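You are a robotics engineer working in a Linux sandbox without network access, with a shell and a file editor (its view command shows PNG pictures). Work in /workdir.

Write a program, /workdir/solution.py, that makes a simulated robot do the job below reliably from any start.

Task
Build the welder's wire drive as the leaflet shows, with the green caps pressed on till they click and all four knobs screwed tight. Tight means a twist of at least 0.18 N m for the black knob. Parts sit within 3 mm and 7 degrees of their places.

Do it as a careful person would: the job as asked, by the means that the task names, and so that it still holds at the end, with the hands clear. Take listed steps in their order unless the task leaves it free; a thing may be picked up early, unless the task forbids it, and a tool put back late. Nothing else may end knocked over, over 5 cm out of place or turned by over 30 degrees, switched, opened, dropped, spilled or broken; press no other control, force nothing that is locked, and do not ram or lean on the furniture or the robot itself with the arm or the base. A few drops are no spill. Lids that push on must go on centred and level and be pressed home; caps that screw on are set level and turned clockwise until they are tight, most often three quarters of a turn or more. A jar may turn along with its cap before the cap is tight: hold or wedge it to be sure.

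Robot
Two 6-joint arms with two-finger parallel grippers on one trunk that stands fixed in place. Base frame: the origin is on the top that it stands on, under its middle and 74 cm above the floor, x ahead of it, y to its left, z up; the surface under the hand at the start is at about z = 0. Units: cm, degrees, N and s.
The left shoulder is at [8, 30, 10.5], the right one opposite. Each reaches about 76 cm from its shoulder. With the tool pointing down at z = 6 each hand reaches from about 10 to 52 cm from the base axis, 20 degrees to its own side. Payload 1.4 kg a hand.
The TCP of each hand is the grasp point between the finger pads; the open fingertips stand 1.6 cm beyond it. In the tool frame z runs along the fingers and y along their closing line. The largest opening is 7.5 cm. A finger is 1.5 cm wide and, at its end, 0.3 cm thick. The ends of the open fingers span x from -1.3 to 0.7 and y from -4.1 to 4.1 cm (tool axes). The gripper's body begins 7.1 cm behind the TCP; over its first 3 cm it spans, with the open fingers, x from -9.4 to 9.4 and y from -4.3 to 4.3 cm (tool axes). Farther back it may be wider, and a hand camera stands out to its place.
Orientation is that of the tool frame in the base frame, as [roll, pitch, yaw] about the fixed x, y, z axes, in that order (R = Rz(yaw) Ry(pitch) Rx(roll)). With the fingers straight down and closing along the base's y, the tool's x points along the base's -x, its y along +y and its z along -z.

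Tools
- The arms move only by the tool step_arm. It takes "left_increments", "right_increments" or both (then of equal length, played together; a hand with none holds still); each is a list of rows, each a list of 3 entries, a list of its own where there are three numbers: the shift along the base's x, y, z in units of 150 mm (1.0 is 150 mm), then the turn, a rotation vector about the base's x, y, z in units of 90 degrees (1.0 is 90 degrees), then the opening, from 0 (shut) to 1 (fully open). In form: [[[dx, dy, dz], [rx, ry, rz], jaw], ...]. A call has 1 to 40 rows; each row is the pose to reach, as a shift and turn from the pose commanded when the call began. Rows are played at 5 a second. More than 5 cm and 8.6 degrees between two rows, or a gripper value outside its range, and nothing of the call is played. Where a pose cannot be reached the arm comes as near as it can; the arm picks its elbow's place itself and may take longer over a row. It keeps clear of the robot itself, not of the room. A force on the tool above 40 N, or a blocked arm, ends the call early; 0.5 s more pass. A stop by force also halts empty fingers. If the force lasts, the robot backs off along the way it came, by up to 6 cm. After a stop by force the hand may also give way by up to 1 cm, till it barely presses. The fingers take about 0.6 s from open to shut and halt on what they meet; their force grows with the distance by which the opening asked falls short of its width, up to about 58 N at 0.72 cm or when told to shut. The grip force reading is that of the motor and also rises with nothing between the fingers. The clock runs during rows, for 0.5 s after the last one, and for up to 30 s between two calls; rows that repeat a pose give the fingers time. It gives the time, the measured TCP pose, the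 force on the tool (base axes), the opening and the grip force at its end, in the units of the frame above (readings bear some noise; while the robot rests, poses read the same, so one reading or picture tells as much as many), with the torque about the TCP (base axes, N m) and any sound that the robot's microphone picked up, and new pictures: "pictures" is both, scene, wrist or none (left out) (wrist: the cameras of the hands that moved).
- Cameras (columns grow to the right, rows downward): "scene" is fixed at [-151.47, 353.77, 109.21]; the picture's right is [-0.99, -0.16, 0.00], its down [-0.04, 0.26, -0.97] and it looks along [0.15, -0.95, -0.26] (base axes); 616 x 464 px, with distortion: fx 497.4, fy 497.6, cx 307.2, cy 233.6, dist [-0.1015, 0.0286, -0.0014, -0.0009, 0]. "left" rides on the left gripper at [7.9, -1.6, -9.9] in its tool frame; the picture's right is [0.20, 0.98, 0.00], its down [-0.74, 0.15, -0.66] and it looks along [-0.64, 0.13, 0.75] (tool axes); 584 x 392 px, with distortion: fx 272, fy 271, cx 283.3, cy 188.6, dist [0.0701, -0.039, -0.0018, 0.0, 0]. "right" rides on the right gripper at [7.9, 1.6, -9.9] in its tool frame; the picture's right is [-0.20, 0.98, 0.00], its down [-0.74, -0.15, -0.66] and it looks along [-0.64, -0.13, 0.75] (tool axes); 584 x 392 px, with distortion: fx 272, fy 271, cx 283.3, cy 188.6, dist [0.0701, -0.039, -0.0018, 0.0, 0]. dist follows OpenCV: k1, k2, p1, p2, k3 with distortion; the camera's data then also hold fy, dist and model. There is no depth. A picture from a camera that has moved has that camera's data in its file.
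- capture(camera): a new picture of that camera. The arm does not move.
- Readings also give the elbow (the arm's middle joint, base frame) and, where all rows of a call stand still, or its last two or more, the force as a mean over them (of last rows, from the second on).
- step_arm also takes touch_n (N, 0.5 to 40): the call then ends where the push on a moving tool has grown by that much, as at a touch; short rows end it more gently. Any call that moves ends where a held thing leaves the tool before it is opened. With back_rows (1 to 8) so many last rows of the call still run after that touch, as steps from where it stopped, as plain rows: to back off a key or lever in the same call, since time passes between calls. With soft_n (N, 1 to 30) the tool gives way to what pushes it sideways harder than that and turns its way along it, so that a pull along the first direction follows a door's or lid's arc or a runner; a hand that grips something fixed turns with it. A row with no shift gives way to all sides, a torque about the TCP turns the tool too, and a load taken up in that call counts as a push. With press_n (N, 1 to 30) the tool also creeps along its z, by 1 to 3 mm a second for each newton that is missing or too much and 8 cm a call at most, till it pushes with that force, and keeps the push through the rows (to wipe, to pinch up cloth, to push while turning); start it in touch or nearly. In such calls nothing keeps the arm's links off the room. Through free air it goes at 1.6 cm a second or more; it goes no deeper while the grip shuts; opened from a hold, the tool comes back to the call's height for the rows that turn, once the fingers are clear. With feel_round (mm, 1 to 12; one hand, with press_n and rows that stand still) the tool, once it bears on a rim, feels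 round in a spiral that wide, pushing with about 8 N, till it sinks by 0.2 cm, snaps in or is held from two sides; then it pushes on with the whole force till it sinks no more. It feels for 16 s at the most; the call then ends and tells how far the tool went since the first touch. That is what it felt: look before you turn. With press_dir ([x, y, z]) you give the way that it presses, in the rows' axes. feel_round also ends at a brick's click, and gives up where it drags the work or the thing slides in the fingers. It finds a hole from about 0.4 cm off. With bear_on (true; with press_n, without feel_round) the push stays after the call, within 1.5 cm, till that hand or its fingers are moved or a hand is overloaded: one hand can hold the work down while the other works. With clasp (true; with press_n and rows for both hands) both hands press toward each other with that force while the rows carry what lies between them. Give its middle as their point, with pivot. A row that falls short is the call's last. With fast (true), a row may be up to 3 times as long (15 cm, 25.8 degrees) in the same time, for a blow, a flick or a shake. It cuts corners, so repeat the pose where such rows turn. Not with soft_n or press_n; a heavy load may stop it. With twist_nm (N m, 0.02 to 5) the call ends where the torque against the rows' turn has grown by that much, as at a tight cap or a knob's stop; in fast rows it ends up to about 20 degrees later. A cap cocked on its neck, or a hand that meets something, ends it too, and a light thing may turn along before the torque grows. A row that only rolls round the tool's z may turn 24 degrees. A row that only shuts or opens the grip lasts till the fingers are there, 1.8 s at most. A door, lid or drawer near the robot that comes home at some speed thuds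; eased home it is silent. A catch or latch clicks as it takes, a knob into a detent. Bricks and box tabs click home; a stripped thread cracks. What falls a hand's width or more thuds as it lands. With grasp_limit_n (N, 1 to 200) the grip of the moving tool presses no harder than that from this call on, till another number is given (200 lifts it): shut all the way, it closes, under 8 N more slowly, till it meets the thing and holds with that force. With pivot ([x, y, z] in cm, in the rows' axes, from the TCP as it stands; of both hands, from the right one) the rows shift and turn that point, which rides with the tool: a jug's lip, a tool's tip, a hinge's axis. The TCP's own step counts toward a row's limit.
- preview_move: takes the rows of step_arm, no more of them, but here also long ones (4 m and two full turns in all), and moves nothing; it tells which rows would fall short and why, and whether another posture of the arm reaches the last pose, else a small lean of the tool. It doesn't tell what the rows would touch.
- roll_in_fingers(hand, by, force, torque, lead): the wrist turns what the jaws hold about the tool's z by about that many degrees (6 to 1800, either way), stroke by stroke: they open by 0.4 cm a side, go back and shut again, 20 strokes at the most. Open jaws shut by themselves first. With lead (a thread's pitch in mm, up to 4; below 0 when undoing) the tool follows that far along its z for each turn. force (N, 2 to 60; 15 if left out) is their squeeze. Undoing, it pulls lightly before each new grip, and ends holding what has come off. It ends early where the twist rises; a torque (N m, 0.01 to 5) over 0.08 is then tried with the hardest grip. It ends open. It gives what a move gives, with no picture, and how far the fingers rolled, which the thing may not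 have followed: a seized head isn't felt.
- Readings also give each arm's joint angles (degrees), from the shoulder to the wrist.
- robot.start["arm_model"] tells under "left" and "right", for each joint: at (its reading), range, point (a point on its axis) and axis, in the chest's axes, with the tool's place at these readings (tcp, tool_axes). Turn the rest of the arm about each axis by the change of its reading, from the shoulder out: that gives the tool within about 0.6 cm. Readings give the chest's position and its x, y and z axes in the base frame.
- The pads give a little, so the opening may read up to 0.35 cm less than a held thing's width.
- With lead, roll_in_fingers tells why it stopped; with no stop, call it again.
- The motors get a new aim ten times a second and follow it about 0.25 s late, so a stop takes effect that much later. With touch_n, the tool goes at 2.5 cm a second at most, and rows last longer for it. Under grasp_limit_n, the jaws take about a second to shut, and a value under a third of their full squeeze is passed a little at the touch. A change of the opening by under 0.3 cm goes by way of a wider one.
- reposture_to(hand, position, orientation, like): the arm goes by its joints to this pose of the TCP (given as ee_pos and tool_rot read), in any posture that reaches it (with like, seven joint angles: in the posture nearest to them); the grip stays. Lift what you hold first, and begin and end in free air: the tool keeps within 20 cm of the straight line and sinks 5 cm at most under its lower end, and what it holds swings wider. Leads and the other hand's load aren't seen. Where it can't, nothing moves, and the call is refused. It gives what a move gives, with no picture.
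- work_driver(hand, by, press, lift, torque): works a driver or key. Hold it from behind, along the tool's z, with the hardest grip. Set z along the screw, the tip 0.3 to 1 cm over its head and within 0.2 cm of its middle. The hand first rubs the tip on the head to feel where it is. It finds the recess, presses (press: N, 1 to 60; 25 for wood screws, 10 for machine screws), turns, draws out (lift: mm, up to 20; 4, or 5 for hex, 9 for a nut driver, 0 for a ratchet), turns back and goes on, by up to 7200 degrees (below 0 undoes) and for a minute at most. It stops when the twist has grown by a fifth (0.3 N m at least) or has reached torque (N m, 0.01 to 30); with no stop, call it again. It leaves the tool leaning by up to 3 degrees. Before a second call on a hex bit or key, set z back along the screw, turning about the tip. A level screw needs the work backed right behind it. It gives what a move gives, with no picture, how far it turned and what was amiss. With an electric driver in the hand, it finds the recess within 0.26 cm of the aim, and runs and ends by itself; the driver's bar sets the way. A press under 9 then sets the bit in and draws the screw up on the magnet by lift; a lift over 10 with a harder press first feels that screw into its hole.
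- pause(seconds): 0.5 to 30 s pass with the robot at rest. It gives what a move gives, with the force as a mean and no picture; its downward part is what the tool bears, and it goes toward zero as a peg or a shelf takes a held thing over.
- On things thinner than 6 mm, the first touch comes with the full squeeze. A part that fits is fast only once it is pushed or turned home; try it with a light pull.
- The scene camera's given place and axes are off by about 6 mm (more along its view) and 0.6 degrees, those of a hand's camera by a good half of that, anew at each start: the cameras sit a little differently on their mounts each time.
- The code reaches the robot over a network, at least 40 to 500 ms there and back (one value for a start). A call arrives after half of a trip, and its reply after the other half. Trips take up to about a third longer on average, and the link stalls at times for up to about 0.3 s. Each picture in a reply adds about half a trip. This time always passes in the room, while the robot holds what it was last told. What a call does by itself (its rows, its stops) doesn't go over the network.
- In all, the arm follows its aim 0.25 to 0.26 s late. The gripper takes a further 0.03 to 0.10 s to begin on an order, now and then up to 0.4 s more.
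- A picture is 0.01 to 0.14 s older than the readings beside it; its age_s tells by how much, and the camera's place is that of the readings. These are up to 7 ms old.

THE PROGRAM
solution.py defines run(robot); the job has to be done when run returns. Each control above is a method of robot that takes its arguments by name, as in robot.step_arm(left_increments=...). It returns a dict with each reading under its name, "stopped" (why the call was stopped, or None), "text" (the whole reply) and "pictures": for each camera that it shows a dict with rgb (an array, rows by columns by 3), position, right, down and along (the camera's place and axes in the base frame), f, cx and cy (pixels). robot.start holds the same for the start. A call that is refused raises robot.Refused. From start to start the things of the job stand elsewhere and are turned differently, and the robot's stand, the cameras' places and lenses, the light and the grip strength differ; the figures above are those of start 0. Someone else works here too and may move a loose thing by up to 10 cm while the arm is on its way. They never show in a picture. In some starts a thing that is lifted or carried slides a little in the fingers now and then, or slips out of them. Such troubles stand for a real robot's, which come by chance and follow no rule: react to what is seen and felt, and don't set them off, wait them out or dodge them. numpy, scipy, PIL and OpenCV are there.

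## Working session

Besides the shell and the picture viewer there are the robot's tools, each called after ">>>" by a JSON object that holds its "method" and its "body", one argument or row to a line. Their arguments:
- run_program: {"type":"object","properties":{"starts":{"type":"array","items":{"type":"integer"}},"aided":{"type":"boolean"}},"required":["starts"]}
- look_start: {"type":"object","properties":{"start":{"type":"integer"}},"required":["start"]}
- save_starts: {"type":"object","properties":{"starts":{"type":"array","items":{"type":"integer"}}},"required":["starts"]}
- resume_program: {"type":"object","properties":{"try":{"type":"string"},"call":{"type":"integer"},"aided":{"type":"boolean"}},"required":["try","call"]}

Start 0 reads:
time: 0.0
left_ee_pos: [39.84, 29.64, 11.73]
left_tool_rot: [-179.7, -0.9, -179.9]
left_wrist_force: [0.1, -0.5, 0.7]
left_torque: [0.02, -0.02, 0.02]
left_width: 7.51
left_finger_force: 0.0
left_joint angles: [0.4, 25.6, 0.0, 75.0, 80.3, 89.7, 0.5]
left_elbow: [19.4, 29.92, 34.3]
right_ee_pos: [39.81, -29.61, 12.38]
right_tool_rot: [179.6, -1.1, -180.0]
right_wrist_force: [0.1, -0.3, -0.7]
right_torque: [0.01, -0.03, 0.01]
right_width: 7.51
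right_finger_force: 0.0
right_joint angles: [0.4, 25.9, 0.0, 73.2, 82.0, 89.6, 0.4]
right_elbow: [19.48, -29.9, 34.31]
chest position: [-0.01, -0.0, 10.51]
chest axes: [[1.0, 0.0, 0.0], [0.0, 1.0, 0.0], [0.0, 0.0, 1.0]]
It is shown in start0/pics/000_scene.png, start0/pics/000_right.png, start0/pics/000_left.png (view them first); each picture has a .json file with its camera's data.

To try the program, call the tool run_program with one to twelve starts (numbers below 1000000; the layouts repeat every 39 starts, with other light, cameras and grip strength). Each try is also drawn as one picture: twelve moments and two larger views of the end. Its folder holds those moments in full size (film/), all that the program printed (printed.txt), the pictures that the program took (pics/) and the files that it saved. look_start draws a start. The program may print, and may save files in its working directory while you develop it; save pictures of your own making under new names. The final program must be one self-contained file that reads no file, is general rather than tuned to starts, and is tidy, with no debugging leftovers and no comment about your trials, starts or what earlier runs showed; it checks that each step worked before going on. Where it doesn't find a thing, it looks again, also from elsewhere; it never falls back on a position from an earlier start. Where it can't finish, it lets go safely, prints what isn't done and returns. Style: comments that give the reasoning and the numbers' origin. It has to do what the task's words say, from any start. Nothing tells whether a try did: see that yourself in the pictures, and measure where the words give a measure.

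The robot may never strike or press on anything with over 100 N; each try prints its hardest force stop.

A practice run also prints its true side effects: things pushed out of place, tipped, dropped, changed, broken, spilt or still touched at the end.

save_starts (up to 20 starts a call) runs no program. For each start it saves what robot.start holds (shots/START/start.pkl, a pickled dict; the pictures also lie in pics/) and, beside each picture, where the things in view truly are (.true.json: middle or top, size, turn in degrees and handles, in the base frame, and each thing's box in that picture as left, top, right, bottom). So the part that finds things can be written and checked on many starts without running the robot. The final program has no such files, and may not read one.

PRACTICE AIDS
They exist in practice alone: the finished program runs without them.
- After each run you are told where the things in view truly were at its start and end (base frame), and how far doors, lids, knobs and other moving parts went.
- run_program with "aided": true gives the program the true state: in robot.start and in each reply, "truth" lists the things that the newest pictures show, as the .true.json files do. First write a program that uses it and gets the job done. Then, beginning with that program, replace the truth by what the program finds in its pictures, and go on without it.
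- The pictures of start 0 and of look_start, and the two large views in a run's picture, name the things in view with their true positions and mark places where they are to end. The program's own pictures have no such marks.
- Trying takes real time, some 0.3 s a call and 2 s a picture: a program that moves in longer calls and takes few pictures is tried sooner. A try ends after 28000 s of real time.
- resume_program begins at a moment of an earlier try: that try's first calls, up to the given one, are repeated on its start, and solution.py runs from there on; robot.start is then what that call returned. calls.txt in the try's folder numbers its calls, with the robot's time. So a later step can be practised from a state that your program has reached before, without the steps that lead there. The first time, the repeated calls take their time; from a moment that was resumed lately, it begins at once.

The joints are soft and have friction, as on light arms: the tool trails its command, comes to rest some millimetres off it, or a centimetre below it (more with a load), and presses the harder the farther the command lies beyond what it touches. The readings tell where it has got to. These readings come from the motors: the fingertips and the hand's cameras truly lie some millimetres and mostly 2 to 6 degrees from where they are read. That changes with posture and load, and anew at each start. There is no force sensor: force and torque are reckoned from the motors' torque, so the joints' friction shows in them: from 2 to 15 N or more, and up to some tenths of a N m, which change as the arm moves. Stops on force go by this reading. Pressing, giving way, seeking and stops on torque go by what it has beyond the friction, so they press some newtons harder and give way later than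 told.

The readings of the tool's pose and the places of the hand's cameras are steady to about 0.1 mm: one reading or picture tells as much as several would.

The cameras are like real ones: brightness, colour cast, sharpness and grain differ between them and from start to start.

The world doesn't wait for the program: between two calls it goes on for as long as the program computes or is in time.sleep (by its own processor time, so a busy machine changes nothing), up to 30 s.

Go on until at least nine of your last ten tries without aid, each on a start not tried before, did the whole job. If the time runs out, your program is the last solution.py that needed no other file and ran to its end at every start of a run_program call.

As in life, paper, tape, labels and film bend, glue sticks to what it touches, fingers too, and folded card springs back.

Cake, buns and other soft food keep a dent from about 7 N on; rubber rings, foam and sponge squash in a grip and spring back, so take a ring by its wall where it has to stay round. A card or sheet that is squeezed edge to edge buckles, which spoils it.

```bash
cd /workdir; ls -laR . | head -50; cat start0/pics/*.json; nproc; free -g; python3 -c "import cv2, numpy, scipy; print(cv2.__version__, numpy.__version__, scipy.__version__)"
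```

```text
.:
total 16
drwxr-xr-x  4 agent agent 4096 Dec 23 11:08 .
drwxr-xr-x 22 root  root  4096 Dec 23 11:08 ..
drwxr-xr-x  2 agent agent 4096 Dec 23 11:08 pics
drwxr-xr-x  3 agent agent 4096 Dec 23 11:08 start0

./pics:
total 8
drwxr-xr-x 2 agent agent 4096 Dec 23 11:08 .
drwxr-xr-x 4 agent agent 4096 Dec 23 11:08 ..

./start0:
total 12
drwxr-xr-x 3 agent agent 4096 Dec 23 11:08 .
drwxr-xr-x 4 agent agent 4096 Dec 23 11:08 ..
drwxr-xr-x 2 agent agent 4096 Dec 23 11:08 pics

./start0/pics:
total 952
drwxr-xr-x 2 agent agent   4096 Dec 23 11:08 .
drwxr-xr-x 3 agent agent   4096 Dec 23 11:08 ..
-rw-r--r-- 1 agent agent    267 Jan  1  1970 000_left.json
-rw-r--r-- 1 agent agent 340541 Jan  1  1970 000_left.png
-rw-r--r-- 1 agent agent    270 Jan  1  1970 000_right.json
-rw-r--r-- 1 agent agent 266409 Jan  1  1970 000_right.png
-rw-r--r-- 1 agent agent    279 Jan  1  1970 000_scene.json
-rw-r--r-- 1 agent agent 339039 Jan  1  1970 000_scene.png
{"position": [32.12, 28.06, 21.8], "right": [-0.2041, 0.979, -0.0014], "down": [0.7485, 0.157, 0.6444], "along": [0.631, 0.1305, -0.7647], "f": 272.0, "cx": 283.3, "cy": 188.6, "fy": 271.0, "dist": [0.0701, -0.039, -0.0018, 0.0, 0], "model": "radial", "age_s": 0.014}{"position": [32.15, -28.0, 22.52], "right": [0.2029, 0.9792, 0.0023], "down": [0.7499, -0.157, 0.6426], "along": [0.6296, -0.1287, -0.7662], "f": 272.0, "cx": 283.3, "cy": 188.6, "fy": 271.0, "dist": [0.0701, -0.039, -0.0018, 0.0, 0], "model": "radial", "age_s": 0.041}{"position": [-151.47, 353.77, 109.21], "right": [-0.9877, -0.1566, 0.0], "down": [-0.0409, 0.258, -0.9653], "along": [0.1512, -0.9534, -0.2612], "f": 497.4, "cx": 307.2, "cy": 233.6, "fy": 497.6, "dist": [-0.1015, 0.0286, -0.0014, -0.0009, 0], "model": "radial", "age_s": 0.036}2
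               total        used        free      shared  buff/cache   available
Mem:               3           0           3           0           0           3
Swap:              0           0           0
4.12.0 2.3.5 1.16.1
```

View /workdir/start0/pics/000_scene.png

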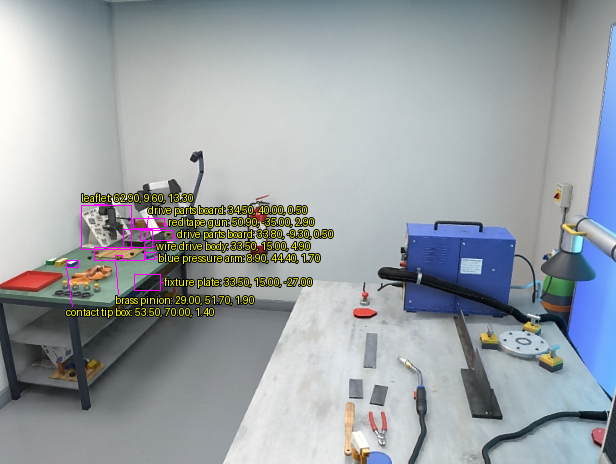

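View /workdir/start0/pics/000_right.png

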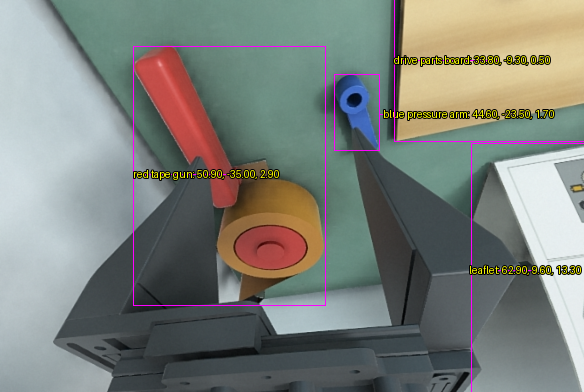

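View /workdir/start0/pics/000_left.png

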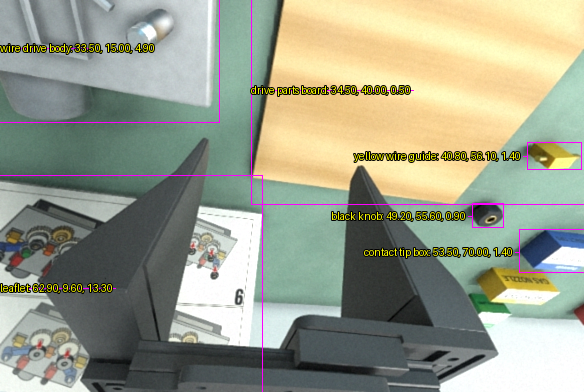

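>>> {"method": "save_starts", "body": {
  "starts": [0,1,2,3,4,5,6,7,8,9,10,11,12,13,14,15,16,17,18,19]
}}

```text
shots/0: start.pkl, pics/000_scene.true.json, pics/000_right.true.json, pics/000_left.true.json
shots/1: start.pkl, pics/000_scene.true.json, pics/000_right.true.json, pics/000_left.true.json
shots/2: start.pkl, pics/000_scene.true.json, pics/000_right.true.json, pics/000_left.true.json
shots/3: start.pkl, pics/000_scene.true.json, pics/000_right.true.json, pics/000_left.true.json
shots/4: start.pkl, pics/000_scene.true.json, pics/000_right.true.json, pics/000_left.true.json
shots/5: start.pkl, pics/000_scene.true.json, pics/000_right.true.json, pics/000_left.true.json
shots/6: start.pkl, pics/000_scene.true.json, pics/000_right.true.json, pics/000_left.true.json
shots/7: start.pkl, pics/000_scene.true.json, pics/000_right.true.json, pics/000_left.true.json
shots/8: start.pkl, pics/000_scene.true.json, pics/000_right.true.json, pics/000_left.true.json
shots/9: start.pkl, pics/000_scene.true.json, pics/000_right.true.json, pics/000_left.true.json
shots/10: start.pkl, pics/000_scene.true.json, pics/000_right.true.json, pics/000_left.true.json
shots/11: start.pkl, pics/000_scene.true.json, pics/000_right.true.json, pics/000_left.true.json
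shots/12: start.pkl, pics/000_scene.true.json, pics/000_right.true.json, pics/000_left.true.json
shots/13: start.pkl, pics/000_scene.true.json, pics/000_right.true.json, pics/000_left.true.json
shots/14: start.pkl, pics/000_scene.true.json, pics/000_right.true.json, pics/000_left.true.json
shots/15: start.pkl, pics/000_scene.true.json, pics/000_right.true.json, pics/000_left.true.json
shots/16: start.pkl, pics/000_scene.true.json, pics/000_right.true.json, pics/000_left.true.json
shots/17: start.pkl, pics/000_scene.true.json, pics/000_right.true.json, pics/000_left.true.json
shots/18: start.pkl, pics/000_scene.true.json, pics/000_right.true.json, pics/000_left.true.json
shots/19: start.pkl, pics/000_scene.true.json, pics/000_right.true.json, pics/000_left.true.json
```

>>> {"method": "look_start", "body": {
  "start": 1
}}

```text
time: 0.0
left_ee_pos: [39.75, 29.67, 11.24]
left_tool_rot: [-179.7, -1.1, -180.0]
left_wrist_force: [0.0, -0.2, -0.6]
left_torque: [0.0, 0.0, 0.0]
left_width: 7.5
left_finger_force: 0.1
left_joint angles: [0.4, 25.6, 0.0, 76.2, 79.3, 89.7, 0.4]
left_elbow: [19.41, 29.89, 34.31]
right_ee_pos: [39.86, -29.62, 11.91]
right_tool_rot: [179.6, -1.7, 180.0]
right_wrist_force: [0.6, 0.2, -0.2]
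right_torque: [0.02, 0.0, -0.04]
right_width: 7.5
right_finger_force: 0.0
right_joint angles: [0.4, 26.6, 0.0, 73.4, 81.7, 89.6, 0.4]
right_elbow: [19.8, -29.9, 34.09]
chest position: [-0.01, -0.01, 10.5]
chest axes: [[1.0, 0.0, 0.0], [0.0, 1.0, 0.0], [0.0, 0.0, 1.0]]
pictures: runs/002_start1/pics/000_scene.png, runs/002_start1/pics/000_right.png, runs/002_start1/pics/000_left.png
```

```bash
cd /workdir; for c in scene left right; do echo $c; cat shots/0/pics/000_$c.true.json; echo; done; python3 -c "
import pickle
d=pickle.load(open('shots/0/start.pkl','rb'))
for k,v in d.items():
    if k!='pictures': print(k,v)
for k,v in d['pictures'].items():
    print(k,{a:(b if a!='rgb' else b.shape) for a,b in v.items()})
"
```

```text
scene
{"time_s": 0.0, "things": [{"name": "blue pressure arm", "centre": [8.9, 44.4, 1.7], "size": [7.4, 2.2, 3.3], "yaw": -110.0, "tilt": 0, "foot_top_z": [0.0, 3.3], "box": [145, 252, 154, 259]}, {"name": "yellow wire guide", "centre": [40.8, 56.1, 1.4], "size": [4.0, 1.2, 2.7], "yaw": 104.0, "tilt": 0, "foot_top_z": [0.0, 2.7]}, {"name": "blue pressure arm", "centre": [44.6, -23.5, 1.7], "size": [7.4, 2.2, 3.3], "yaw": 12.0, "tilt": 0, "foot_top_z": [0.0, 3.3]}, {"name": "brass pinion", "centre": [29.0, 51.7, 1.9], "size": [3.9, 3.9, 2.4], "yaw": -30.0, "tilt": 24, "foot_top_z": [-0.3, 4.1], "box": [115, 255, 122, 260]}, {"name": "black knob", "centre": [49.2, 55.6, 0.9], "size": [2.7, 2.7, 1.8], "yaw": -47.0, "tilt": 0, "foot_top_z": [0.0, 1.8]}, {"name": "drive parts board", "centre": [34.5, 40.0, 0.5], "size": [22.0, 28.0, 0.9], "yaw": -90.0, "tilt": 0, "foot_top_z": [0.0, 0.9], "box": [94, 247, 144, 260]}, {"name": "red tape gun", "centre": [50.9, -35.0, 2.9], "size": [30.7, 12.5, 5.8], "yaw": 0.0, "tilt": 0, "foot_top_z": [0.0, 5.8], "handles":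 [[41.5, -36.7, 2.9]], "box": [133, 218, 164, 228]}, {"name": "wire drive body", "centre": [33.5, 15.0, 4.9], "size": [21.0, 19.5, 9.8], "yaw": -90.0, "tilt": 0, "foot_top_z": [0.0, 9.9], "box": [123, 229, 152, 247]}, {"name": "drive parts board", "centre": [33.8, -9.3, 0.5], "size": [22.0, 28.0, 0.9], "yaw": -91.0, "tilt": 0, "foot_top_z": [0.0, 0.9], "box": [140, 230, 173, 240]}, {"name": "leaflet", "centre": [62.9, 9.6, 13.3], "size": [42.0, 19.3, 26.5], "yaw": -91.0, "tilt": 0, "foot_top_z": [0.0, 26.5], "box": [81, 205, 131, 249]}, {"name": "contact tip box", "centre": [53.5, 70.0, 1.4], "size": [7.0, 4.5, 2.8], "yaw": -90.0, "tilt": 0, "foot_top_z": [0.0, 2.8], "box": [66, 260, 78, 267]}, {"name": "fixture plate", "centre": [33.5, 15.0, -27.0], "size": [30.0, 18.0, 11.9], "yaw": -90.0, "tilt": 0, "foot_top_z": [-33.0, -21.0], "box": [134, 274, 160, 290]}]}
left
{"time_s": 0.0, "things": [{"name": "blue pressure arm", "centre": [8.9, 44.4, 1.7], "size": [7.4, 2.2, 3.3], "yaw": -110.0, "tilt": 0, "foot_top_z": [0.0, 3.3]}, {"name": "yellow wire guide", "centre": [40.8, 56.1, 1.4], "size": [4.0, 1.2, 2.7], "yaw": 104.0, "tilt": 0, "foot_top_z": [0.0, 2.7], "box": [527, 142, 581, 169]}, {"name": "blue pressure arm", "centre": [44.6, -23.5, 1.7], "size": [7.4, 2.2, 3.3], "yaw": 12.0, "tilt": 0, "foot_top_z": [0.0, 3.3]}, {"name": "brass pinion", "centre": [29.0, 51.7, 1.9], "size": [3.9, 3.9, 2.4], "yaw": -30.0, "tilt": 24, "foot_top_z": [-0.3, 4.1]}, {"name": "black knob", "centre": [49.2, 55.6, 0.9], "size": [2.7, 2.7, 1.8], "yaw": -47.0, "tilt": 0, "foot_top_z": [0.0, 1.8], "box": [472, 203, 503, 227]}, {"name": "drive parts board", "centre": [34.5, 40.0, 0.5], "size": [22.0, 28.0, 0.9], "yaw": -90.0, "tilt": 0, "foot_top_z": [0.0, 0.9], "box": [251, -23, 599, 204]},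 {"name": "red tape gun", "centre": [50.9, -35.0, 2.9], "size": [30.7, 12.5, 5.8], "yaw": 0.0, "tilt": 0, "foot_top_z": [0.0, 5.8], "handles": [[41.5, -36.7, 2.9]]}, {"name": "wire drive body", "centre": [33.5, 15.0, 4.9], "size": [21.0, 19.5, 9.8], "yaw": -90.0, "tilt": 0, "foot_top_z": [0.0, 9.9], "box": [-32, -23, 219, 122]}, {"name": "drive parts board", "centre": [33.8, -9.3, 0.5], "size": [22.0, 28.0, 0.9], "yaw": -91.0, "tilt": 0, "foot_top_z": [0.0, 0.9]}, {"name": "leaflet", "centre": [62.9, 9.6, 13.3], "size": [42.0, 19.3, 26.5], "yaw": -91.0, "tilt": 0, "foot_top_z": [0.0, 26.5], "box": [-32, 175, 262, 399]}, {"name": "contact tip box", "centre": [53.5, 70.0, 1.4], "size": [7.0, 4.5, 2.8], "yaw": -90.0, "tilt": 0, "foot_top_z": [0.0, 2.8], "box": [519, 229, 598, 272]}, {"name": "fixture plate", "centre": [33.5, 15.0, -27.0], "size": [30.0, 18.0, 11.9], "yaw": -90.0, "tilt": 0, "foot_top_z": [-33.0, -21.0]}]}
right
{"time_s": 0.0, "things": [{"name": "blue pressure arm", "centre": [8.9, 44.4, 1.7], "size": [7.4, 2.2, 3.3], "yaw": -110.0, "tilt": 0, "foot_top_z": [0.0, 3.3]}, {"name": "yellow wire guide", "centre": [40.8, 56.1, 1.4], "size": [4.0, 1.2, 2.7], "yaw": 104.0, "tilt": 0, "foot_top_z": [0.0, 2.7]}, {"name": "blue pressure arm", "centre": [44.6, -23.5, 1.7], "size": [7.4, 2.2, 3.3], "yaw": 12.0, "tilt": 0, "foot_top_z": [0.0, 3.3], "box": [334, 74, 379, 150]}, {"name": "brass pinion", "centre": [29.0, 51.7, 1.9], "size": [3.9, 3.9, 2.4], "yaw": -30.0, "tilt": 24, "foot_top_z": [-0.3, 4.1]}, {"name": "black knob", "centre": [49.2, 55.6, 0.9], "size": [2.7, 2.7, 1.8], "yaw": -47.0, "tilt": 0, "foot_top_z": [0.0, 1.8]}, {"name": "drive parts board", "centre": [34.5, 40.0, 0.5], "size": [22.0, 28.0, 0.9], "yaw": -90.0, "tilt": 0, "foot_top_z": [0.0, 0.9]},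 {"name": "red tape gun", "centre": [50.9, -35.0, 2.9], "size": [30.7, 12.5, 5.8], "yaw": 0.0, "tilt": 0, "foot_top_z": [0.0, 5.8], "handles": [[41.5, -36.7, 2.9]], "box": [133, 46, 325, 305]}, {"name": "wire drive body", "centre": [33.5, 15.0, 4.9], "size": [21.0, 19.5, 9.8], "yaw": -90.0, "tilt": 0, "foot_top_z": [0.0, 9.9]}, {"name": "drive parts board", "centre": [33.8, -9.3, 0.5], "size": [22.0, 28.0, 0.9], "yaw": -91.0, "tilt": 0, "foot_top_z": [0.0, 0.9], "box": [394, -24, 599, 141]}, {"name": "leaflet", "centre": [62.9, 9.6, 13.3], "size": [42.0, 19.3, 26.5], "yaw": -91.0, "tilt": 0, "foot_top_z": [0.0, 26.5], "box": [471, 143, 599, 399]}, {"name": "contact tip box", "centre": [53.5, 70.0, 1.4], "size": [7.0, 4.5, 2.8], "yaw": -90.0, "tilt": 0, "foot_top_z": [0.0, 2.8]}, {"name": "fixture plate", "centre": [33.5, 15.0, -27.0], "size": [30.0, 18.0, 11.9], "yaw": -90.0, "tilt": 0, "foot_top_z": [-33.0, -21.0]}]}
stopped None
text time: 0.0
left_ee_pos: [39.84, 29.64, 11.73]
left_tool_rot: [-179.7, -0.9, -179.9]
left_wrist_force: [0.1, -0.5, 0.7]
left_torque: [0.02, -0.02, 0.02]
left_width: 7.51
left_finger_force: 0.0
left_joint angles: [0.4, 25.6, 0.0, 75.0, 80.3, 89.7, 0.5]
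left_elbow: [19.4, 29.92, 34.3]
right_ee_pos: [39.81, -29.61, 12.38]
right_tool_rot: [179.6, -1.1, -180.0]
right_wrist_force: [0.1, -0.3, -0.7]
right_torque: [0.01, -0.03, 0.01]
right_width: 7.51
right_finger_force: 0.0
right_joint angles: [0.4, 25.9, 0.0, 73.2, 82.0, 89.6, 0.4]
right_elbow: [19.48, -29.9, 34.31]
chest position: [-0.01, -0.0, 10.51]
chest axes: [[1.0, 0.0, 0.0], [0.0, 1.0, 0.0], [0.0, 0.0, 1.0]]
time 0.0
left_ee_pos [39.84, 29.64, 11.73]
left_tool_rot [-179.7, -0.9, -179.9]
left_wrist_force [0.1, -0.5, 0.7]
left_torque [0.02, -0.02, 0.02]
left_width 7.51
left_finger_force 0.0
left_joint angles [0.4, 25.6, 0.0, 75.0, 80.3, 89.7, 0.5]
left_elbow [19.4, 29.92, 34.3]
right_ee_pos [39.81, -29.61, 12.38]
right_tool_rot [179.6, -1.1, -180.0]
right_wrist_force [0.1, -0.3, -0.7]
right_torque [0.01, -0.03, 0.01]
right_width 7.51
right_finger_force 0.0
right_joint angles [0.4, 25.9, 0.0, 73.2, 82.0, 89.6, 0.4]
right_elbow [19.48, -29.9, 34.31]
chest position [-0.01, -0.0, 10.51]
chest axes [[1.0, 0.0, 0.0], [0.0, 1.0, 0.0], [0.0, 0.0, 1.0]]
arm_model {'left': {'at': [0.41, 25.63, 0.0, 75.0, 80.29, 89.74, 0.48], 'range': [[-148.0, 173.0], [-88.0, 118.0], [0.0, 0.0], [2.0, 175.0], [-88.0, 88.0], [2.0, 178.0], [-118.0, 118.0]], 'point': [[6.0, 30.0, -4.09], [8.0, 29.98, 0.0], [8.0, 29.98, 0.0], [19.42, 29.9, 23.81], [44.61, 29.72, 25.18], [48.44, 29.7, 17.72], [44.43, 29.71, 14.25]], 'axis': [[0.0, 0.0, -1.0], [0.0071, 1.0, 0.0], [0.0, 0.0, 0.0], [0.0071, 1.0, 0.0], [0.0071, 1.0, 0.0], [0.9998, -0.0071, -0.0162], [0.0162, 0.0044, 0.9999]], 'slides': [False, False, False, False, False, False, False], 'tcp': [39.82, 29.65, 1.23], 'tool_axes': [[-0.9999, -0.0012, 0.0162], [-0.0013, 1.0, -0.0044], [-0.0162, -0.0044, -0.9999]]}, 'right': {'at': [0.43, 25.86, 0.0, 73.21, 81.99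, 89.61, 0.44], 'range': [[-148.0, 173.0], [-88.0, 118.0], [0.0, 0.0], [2.0, 175.0], [-88.0, 88.0], [2.0, 178.0], [-118.0, 118.0]], 'point': [[6.0, -30.0, -4.09], [8.0, -29.98, 0.0], [8.0, -29.98, 0.0], [19.51, -29.9, 23.76], [44.65, -29.7, 25.83], [48.47, -29.68, 18.35], [44.45, -29.68, 14.9]], 'axis': [[0.0, 0.0, 1.0], [-0.0076, 1.0, 0.0], [0.0, 0.0, 0.0], [-0.0076, 1.0, 0.0], [-0.0076, 1.0, 0.0], [-0.9998, -0.0076, 0.0185], [-0.0185, 0.0067, -0.9998]], 'slides': [False, False, False, False, False, False, False], 'tcp': [39.81, -29.6, 1.88], 'tool_axes': [[-0.9998, 0.0, 0.0185], [0.0002, 1.0, 0.0067], [-0.0185, 0.0067, -0.9998]]}}
scene {'position': array([-151.47,  353.77,  109.21]), 'right': array([-0.9877, -0.1566,  0.    ]), 'down': array([-0.0409,  0.258 , -0.9653]), 'along': array([ 0.1512, -0.9534, -0.2612]), 'f': 497.4, 'cx': 307.2, 'cy': 233.6, 'fy': 497.6, 'dist': array([-0.1015,  0.0286, -0.0014, -0.0009,  0.    ]), 'model': 'radial', 'age_s': 0.036, 'rgb': (464, 616, 3)}
right {'position': array([ 32.15, -28.  ,  22.52]), 'right': array([0.2029, 0.9792, 0.0023]), 'down': array([ 0.7499, -0.157 ,  0.6426]), 'along': array([ 0.6296, -0.1287, -0.7662]), 'f': 272.0, 'cx': 283.3, 'cy': 188.6, 'fy': 271.0, 'dist': array([ 0.0701, -0.039 , -0.0018,  0.    ,  0.    ]), 'model': 'radial', 'age_s': 0.041, 'rgb': (392, 584, 3)}
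left {'position': array([32.12, 28.06, 21.8 ]), 'right': array([-0.2041,  0.979 , -0.0014]), 'down': array([0.7485, 0.157 , 0.6444]), 'along': array([ 0.631 ,  0.1305, -0.7647]), 'f': 272.0, 'cx': 283.3, 'cy': 188.6, 'fy': 271.0, 'dist': array([ 0.0701, -0.039 , -0.0018,  0.    ,  0.    ]), 'model': 'radial', 'age_s': 0.014, 'rgb': (392, 584, 3)}
```

View /workdir/runs/002_start1/pics/000_scene.png

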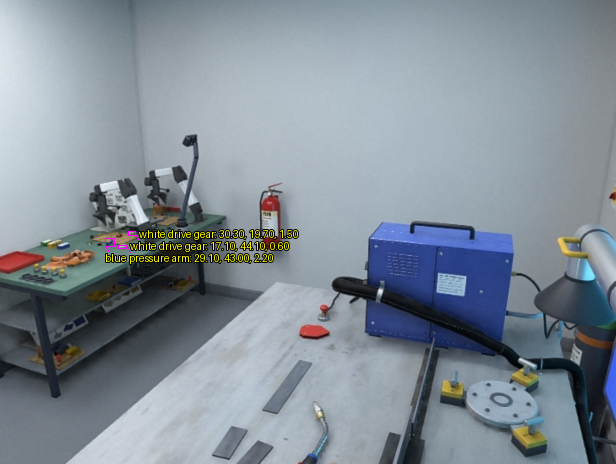

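View /workdir/runs/002_start1/pics/000_left.png

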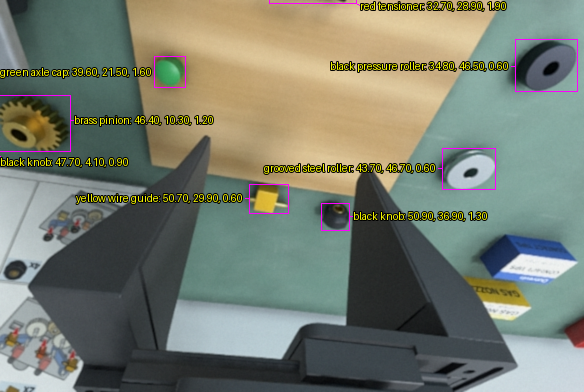

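View /workdir/runs/002_start1/pics/000_right.png

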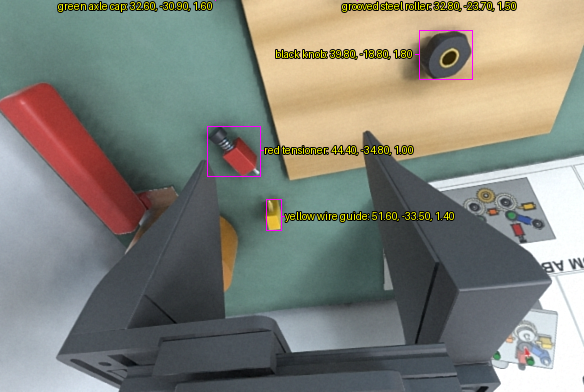

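```bash
cd /workdir; cat > lst.py <<'E'
import json,sys,glob
for s in map(int,sys.argv[1:]):
    seen={}
    for c in ['scene','left','right']:
        for t in json.load(open(f'shots/{s}/pics/000_{c}.true.json'))['things']:
            seen[(t['name'],tuple(t.get('centre',t.get('top'))))]=t
    print('---',s,len(seen))
    for k in sorted(seen):
        t=dict(seen[k]); t.pop('box',None); n=t.pop('name')
        print(' ',n,*t.values())
E
python3 lst.py 1 2 3 4
```

```text
--- 1 16
  black knob [39.8, -18.8, 1.8] [2.7, 2.7, 1.8] 116.0 0 [0.9, 2.7]
  black knob [47.7, 4.1, 0.9] [2.7, 2.7, 1.8] -48.0 0 [0.0, 1.8]
  black knob [50.9, 36.9, 1.3] [2.7, 2.7, 1.8] -88.0 90 [-0.6, 3.2]
  black pressure roller [34.8, 46.5, 0.6] [3.0, 3.0, 1.2] 143.0 0 [0.0, 1.2]
  blue pressure arm [29.1, 43.0, 2.2] [7.4, 2.2, 3.3] -85.0 10 [0.0, 4.5]
  brass pinion [46.4, 10.3, 1.2] [3.9, 3.9, 2.4] 179.0 0 [0.0, 2.4]
  green axle cap [32.6, -30.9, 1.6] [1.6, 1.6, 1.4] 165.0 0 [0.9, 2.3]
  green axle cap [39.6, 21.5, 1.6] [1.6, 1.6, 1.4] -122.0 0 [0.9, 2.3]
  grooved steel roller [32.8, -23.7, 1.5] [3.7, 3.7, 1.2] 18.0 0 [0.9, 2.1]
  grooved steel roller [43.7, 46.7, 0.6] [3.7, 3.7, 1.2] -70.0 0 [0.0, 1.2]
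  red tensioner [32.7, 28.9, 1.9] [1.6, 5.6, 2.0] -5.0 0 [0.9, 3.0]
  red tensioner [44.4, -34.8, 1.0] [1.6, 5.6, 2.0] 113.0 0 [0.0, 2.1]
  white drive gear [17.1, 44.1, 0.6] [4.7, 4.7, 1.2] 146.0 0 [0.0, 1.2]
  white drive gear [30.3, 19.7, 1.5] [4.7, 4.7, 1.2] -81.0 0 [0.9, 2.1]
  yellow wire guide [50.7, 29.9, 0.6] [4.0, 1.2, 2.7] 87.0 90 [0.0, 1.2]
  yellow wire guide [51.6, -33.5, 1.4] [4.0, 1.2, 2.7] 177.0 0 [0.0, 2.7]
--- 2 16
  black knob [48.6, -26.2, 0.9] [2.7, 2.7, 1.8] -103.0 0 [0.0, 1.8]
  blanket weight [32.4, 58.5, 2.3] [4.0, 4.0, 4.6] -90.0 0 [0.0, 4.6]
  blue pressure arm [47.9, -14.9, 2.6] [7.4, 2.2, 3.3] -70.0 0 [0.9, 4.2]
  brass pinion [48.1, -5.9, 2.1] [3.9, 3.9, 2.4] -36.0 0 [0.9, 3.3]
  contact tip box [53.5, 20.0, 1.4] [7.0, 4.5, 2.8] -90.0 0 [0.0, 2.8]
  drive parts board [34.5, -10.0, 0.5] [22.0, 28.0, 0.9] -90.0 0 [0.0, 0.9]
  gas nozzle box [61.5, 20.0, 1.8] [9.0, 3.5, 3.5] -90.0 0 [0.0, 3.5]
  grooved steel roller [49.2, 6.4, 0.6] [3.7, 3.7, 1.2] 134.0 0 [0.0, 1.2]
  grooved steel roller [51.7, -71.3, 0.6] [3.7, 3.7, 1.2] 163.0 0 [0.0, 1.2]
  leaflet [62.5, -35.0, 13.3] [42.0, 19.3, 26.5] -90.0 0 [0.0, 26.5]
  orange spatter blanket [24.5, 38.9, 2.3] [[15.9, 39.2, 1.6], [19.7, 25.6, 2.7], [38.1, 43.9, 1.4], [31.9, 54.5, 0.6]] 7.5 [[22.6, 40.0, 0.1], [19.7, 25.6, 2.7], [24.0, 37.9, 6.7], [31.9, 54.5, 0.6]] 0.24
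  white drive gear [17.1, -28.2, 0.6] [4.7, 4.7, 1.2] -51.0 0 [0.0, 1.2]
  white drive gear [17.4, -11.5, 0.6] [4.7, 4.7, 1.2] -53.0 0 [0.0, 1.2]
  wire drive body [33.5, -35.0, 4.9] [21.0, 19.5, 9.8] -90.0 0 [0.0, 9.9]
  yellow wire guide [39.7, -12.3, 2.3] [4.0, 1.2, 2.7] -14.0 0 [0.9, 3.6]
  yellow wire guide [48.6, -46.4, 0.6] [4.0, 1.2, 2.7] -19.0 90 [0.0, 1.2]
--- 3 16
  black knob [47.5, 13.0, 1.8] [2.7, 2.7, 1.8] -42.0 0 [0.9, 2.7]
  black knob [48.4, -17.0, 0.9] [2.7, 2.7, 1.8] -117.0 0 [0.0, 1.8]
  black pressure roller [52.1, -54.7, 0.6] [3.0, 3.0, 1.2] 34.0 0 [0.0, 1.2]
  blue pressure arm [43.6, -51.3, 2.3] [7.4, 2.2, 3.3] -60.0 11 [-0.1, 4.6]
  blue pressure arm [48.9, -8.7, 1.7] [7.4, 2.2, 3.3] -94.0 0 [0.0, 3.3]
  brass pinion [17.6, 7.2, 1.2] [3.9, 3.9, 2.4] 58.0 0 [0.0, 2.4]
  contact tip box [53.5, 40.0, 1.4] [7.0, 4.5, 2.8] -90.0 0 [0.0, 2.8]
  drive parts board [34.1, -39.3, 0.5] [22.0, 28.0, 0.9] -85.0 0 [0.0, 0.9]
  drive parts board [34.5, 10.0, 0.5] [22.0, 28.0, 0.9] -90.0 0 [0.0, 0.9]
  gas nozzle box [61.5, 40.0, 1.8] [9.0, 3.5, 3.5] -90.0 0 [0.0, 3.5]
  green axle cap [30.9, -41.2, 1.6] [1.6, 1.6, 1.4] 117.0 0 [0.9, 2.3]
  grooved steel roller [28.3, 26.2, 0.6] [3.7, 3.7, 1.2] -109.0 0 [0.0, 1.2]
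  orange middle guide [46.8, -22.0, 1.4] [3.0, 1.2, 2.7] -37.0 0 [0.0, 2.7]
  red tensioner [41.4, 12.0, 1.9] [1.6, 5.6, 2.0] 159.0 0 [0.9, 3.0]
  white drive gear [19.5, 15.5, 1.2] [4.7, 4.7, 1.2] -58.0 16 [-0.2, 2.7]
  wire drive body [33.5, -15.0, 4.9] [21.0, 19.5, 9.8] -90.0 0 [0.0, 9.9]
--- 4 16
  black knob [23.0, -76.3, 0.9] [2.7, 2.7, 1.8] -17.0 0 [0.0, 1.8]
  black knob [49.2, -29.6, 0.9] [2.7, 2.7, 1.8] -178.0 0 [0.0, 1.8]
  black pressure roller [45.2, -71.8, 1.1] [3.0, 3.0, 1.2] 177.0 20 [-0.1, 2.2]
  blue pressure arm [23.4, -51.1, 2.6] [7.4, 2.2, 3.3] 163.0 0 [0.9, 4.2]
  brass pinion [47.5, 2.0, 1.8] [3.9, 3.9, 2.4] 95.0 21 [-0.1, 3.7]
  contact tip box [53.5, 20.0, 1.4] [7.0, 4.5, 2.8] -90.0 0 [0.0, 2.8]
  drive parts board [34.6, -60.0, 0.5] [22.0, 28.0, 0.9] -87.0 0 [0.0, 0.9]
  gas nozzle box [61.5, 20.0, 1.8] [9.0, 3.5, 3.5] -90.0 0 [0.0, 3.5]
  green axle cap [45.4, -67.0, 1.6] [1.6, 1.6, 1.4] 173.0 0 [0.9, 2.3]
  grooved steel roller [31.1, -64.0, 1.5] [3.7, 3.7, 1.2] -145.0 0 [0.9, 2.1]
  orange middle guide [46.1, -61.9, 2.3] [3.0, 1.2, 2.7] -174.0 0 [0.9, 3.6]
  orange spatter blanket [24.5, 38.9, 2.3] [[15.9, 39.2, 1.6], [19.7, 25.6, 2.7], [38.1, 43.9, 1.4], [31.9, 54.5, 0.6]] 7.5 [[22.6, 40.0, 0.1], [19.7, 25.6, 2.7], [24.0, 37.9, 6.7], [31.9, 54.5, 0.6]] 0.24
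  white drive gear [28.9, -8.7, 1.5] [4.7, 4.7, 1.2] 82.0 0 [0.9, 2.1]
  white drive gear [29.6, -74.9, 0.6] [4.7, 4.7, 1.2] 146.0 0 [0.0, 1.2]
  wire drive body [33.5, -35.0, 4.9] [21.0, 19.5, 9.8] -90.0 0 [0.0, 9.9]
  yellow wire guide [38.6, -73.6, 1.4] [4.0, 1.2, 2.7] -129.0 0 [0.0, 2.7]
```

>>> {"method": "save_starts", "body": {
  "starts": [20,21,22,23,24,25,26,27,28,29,30,31,32,33,34,35,36,37,38,39]
}}

```text
shots/20: start.pkl, pics/000_scene.true.json, pics/000_right.true.json, pics/000_left.true.json
shots/21: start.pkl, pics/000_scene.true.json, pics/000_right.true.json, pics/000_left.true.json
shots/22: start.pkl, pics/000_scene.true.json, pics/000_right.true.json, pics/000_left.true.json
shots/23: start.pkl, pics/000_scene.true.json, pics/000_right.true.json, pics/000_left.true.json
shots/24: start.pkl, pics/000_scene.true.json, pics/000_right.true.json, pics/000_left.true.json
shots/25: start.pkl, pics/000_scene.true.json, pics/000_right.true.json, pics/000_left.true.json
shots/26: start.pkl, pics/000_scene.true.json, pics/000_right.true.json, pics/000_left.true.json
shots/27: start.pkl, pics/000_scene.true.json, pics/000_right.true.json, pics/000_left.true.json
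shots/28: start.pkl, pics/000_scene.true.json, pics/000_right.true.json, pics/000_left.true.json
shots/29: start.pkl, pics/000_scene.true.json, pics/000_right.true.json, pics/000_left.true.json
shots/30: start.pkl, pics/000_scene.true.json, pics/000_right.true.json, pics/000_left.true.json
shots/31: start.pkl, pics/000_scene.true.json, pics/000_right.true.json, pics/000_left.true.json
shots/32: start.pkl, pics/000_scene.true.json, pics/000_right.true.json, pics/000_left.true.json
shots/33: start.pkl, pics/000_scene.true.json, pics/000_right.true.json, pics/000_left.true.json
shots/34: start.pkl, pics/000_scene.true.json, pics/000_right.true.json, pics/000_left.true.json
shots/35: start.pkl, pics/000_scene.true.json, pics/000_right.true.json, pics/000_left.true.json
shots/36: start.pkl, pics/000_scene.true.json, pics/000_right.true.json, pics/000_left.true.json
shots/37: start.pkl, pics/000_scene.true.json, pics/000_right.true.json, pics/000_left.true.json
shots/38: start.pkl, pics/000_scene.true.json, pics/000_right.true.json, pics/000_left.true.json
shots/39: start.pkl, pics/000_scene.true.json, pics/000_right.true.json, pics/000_left.true.json
```

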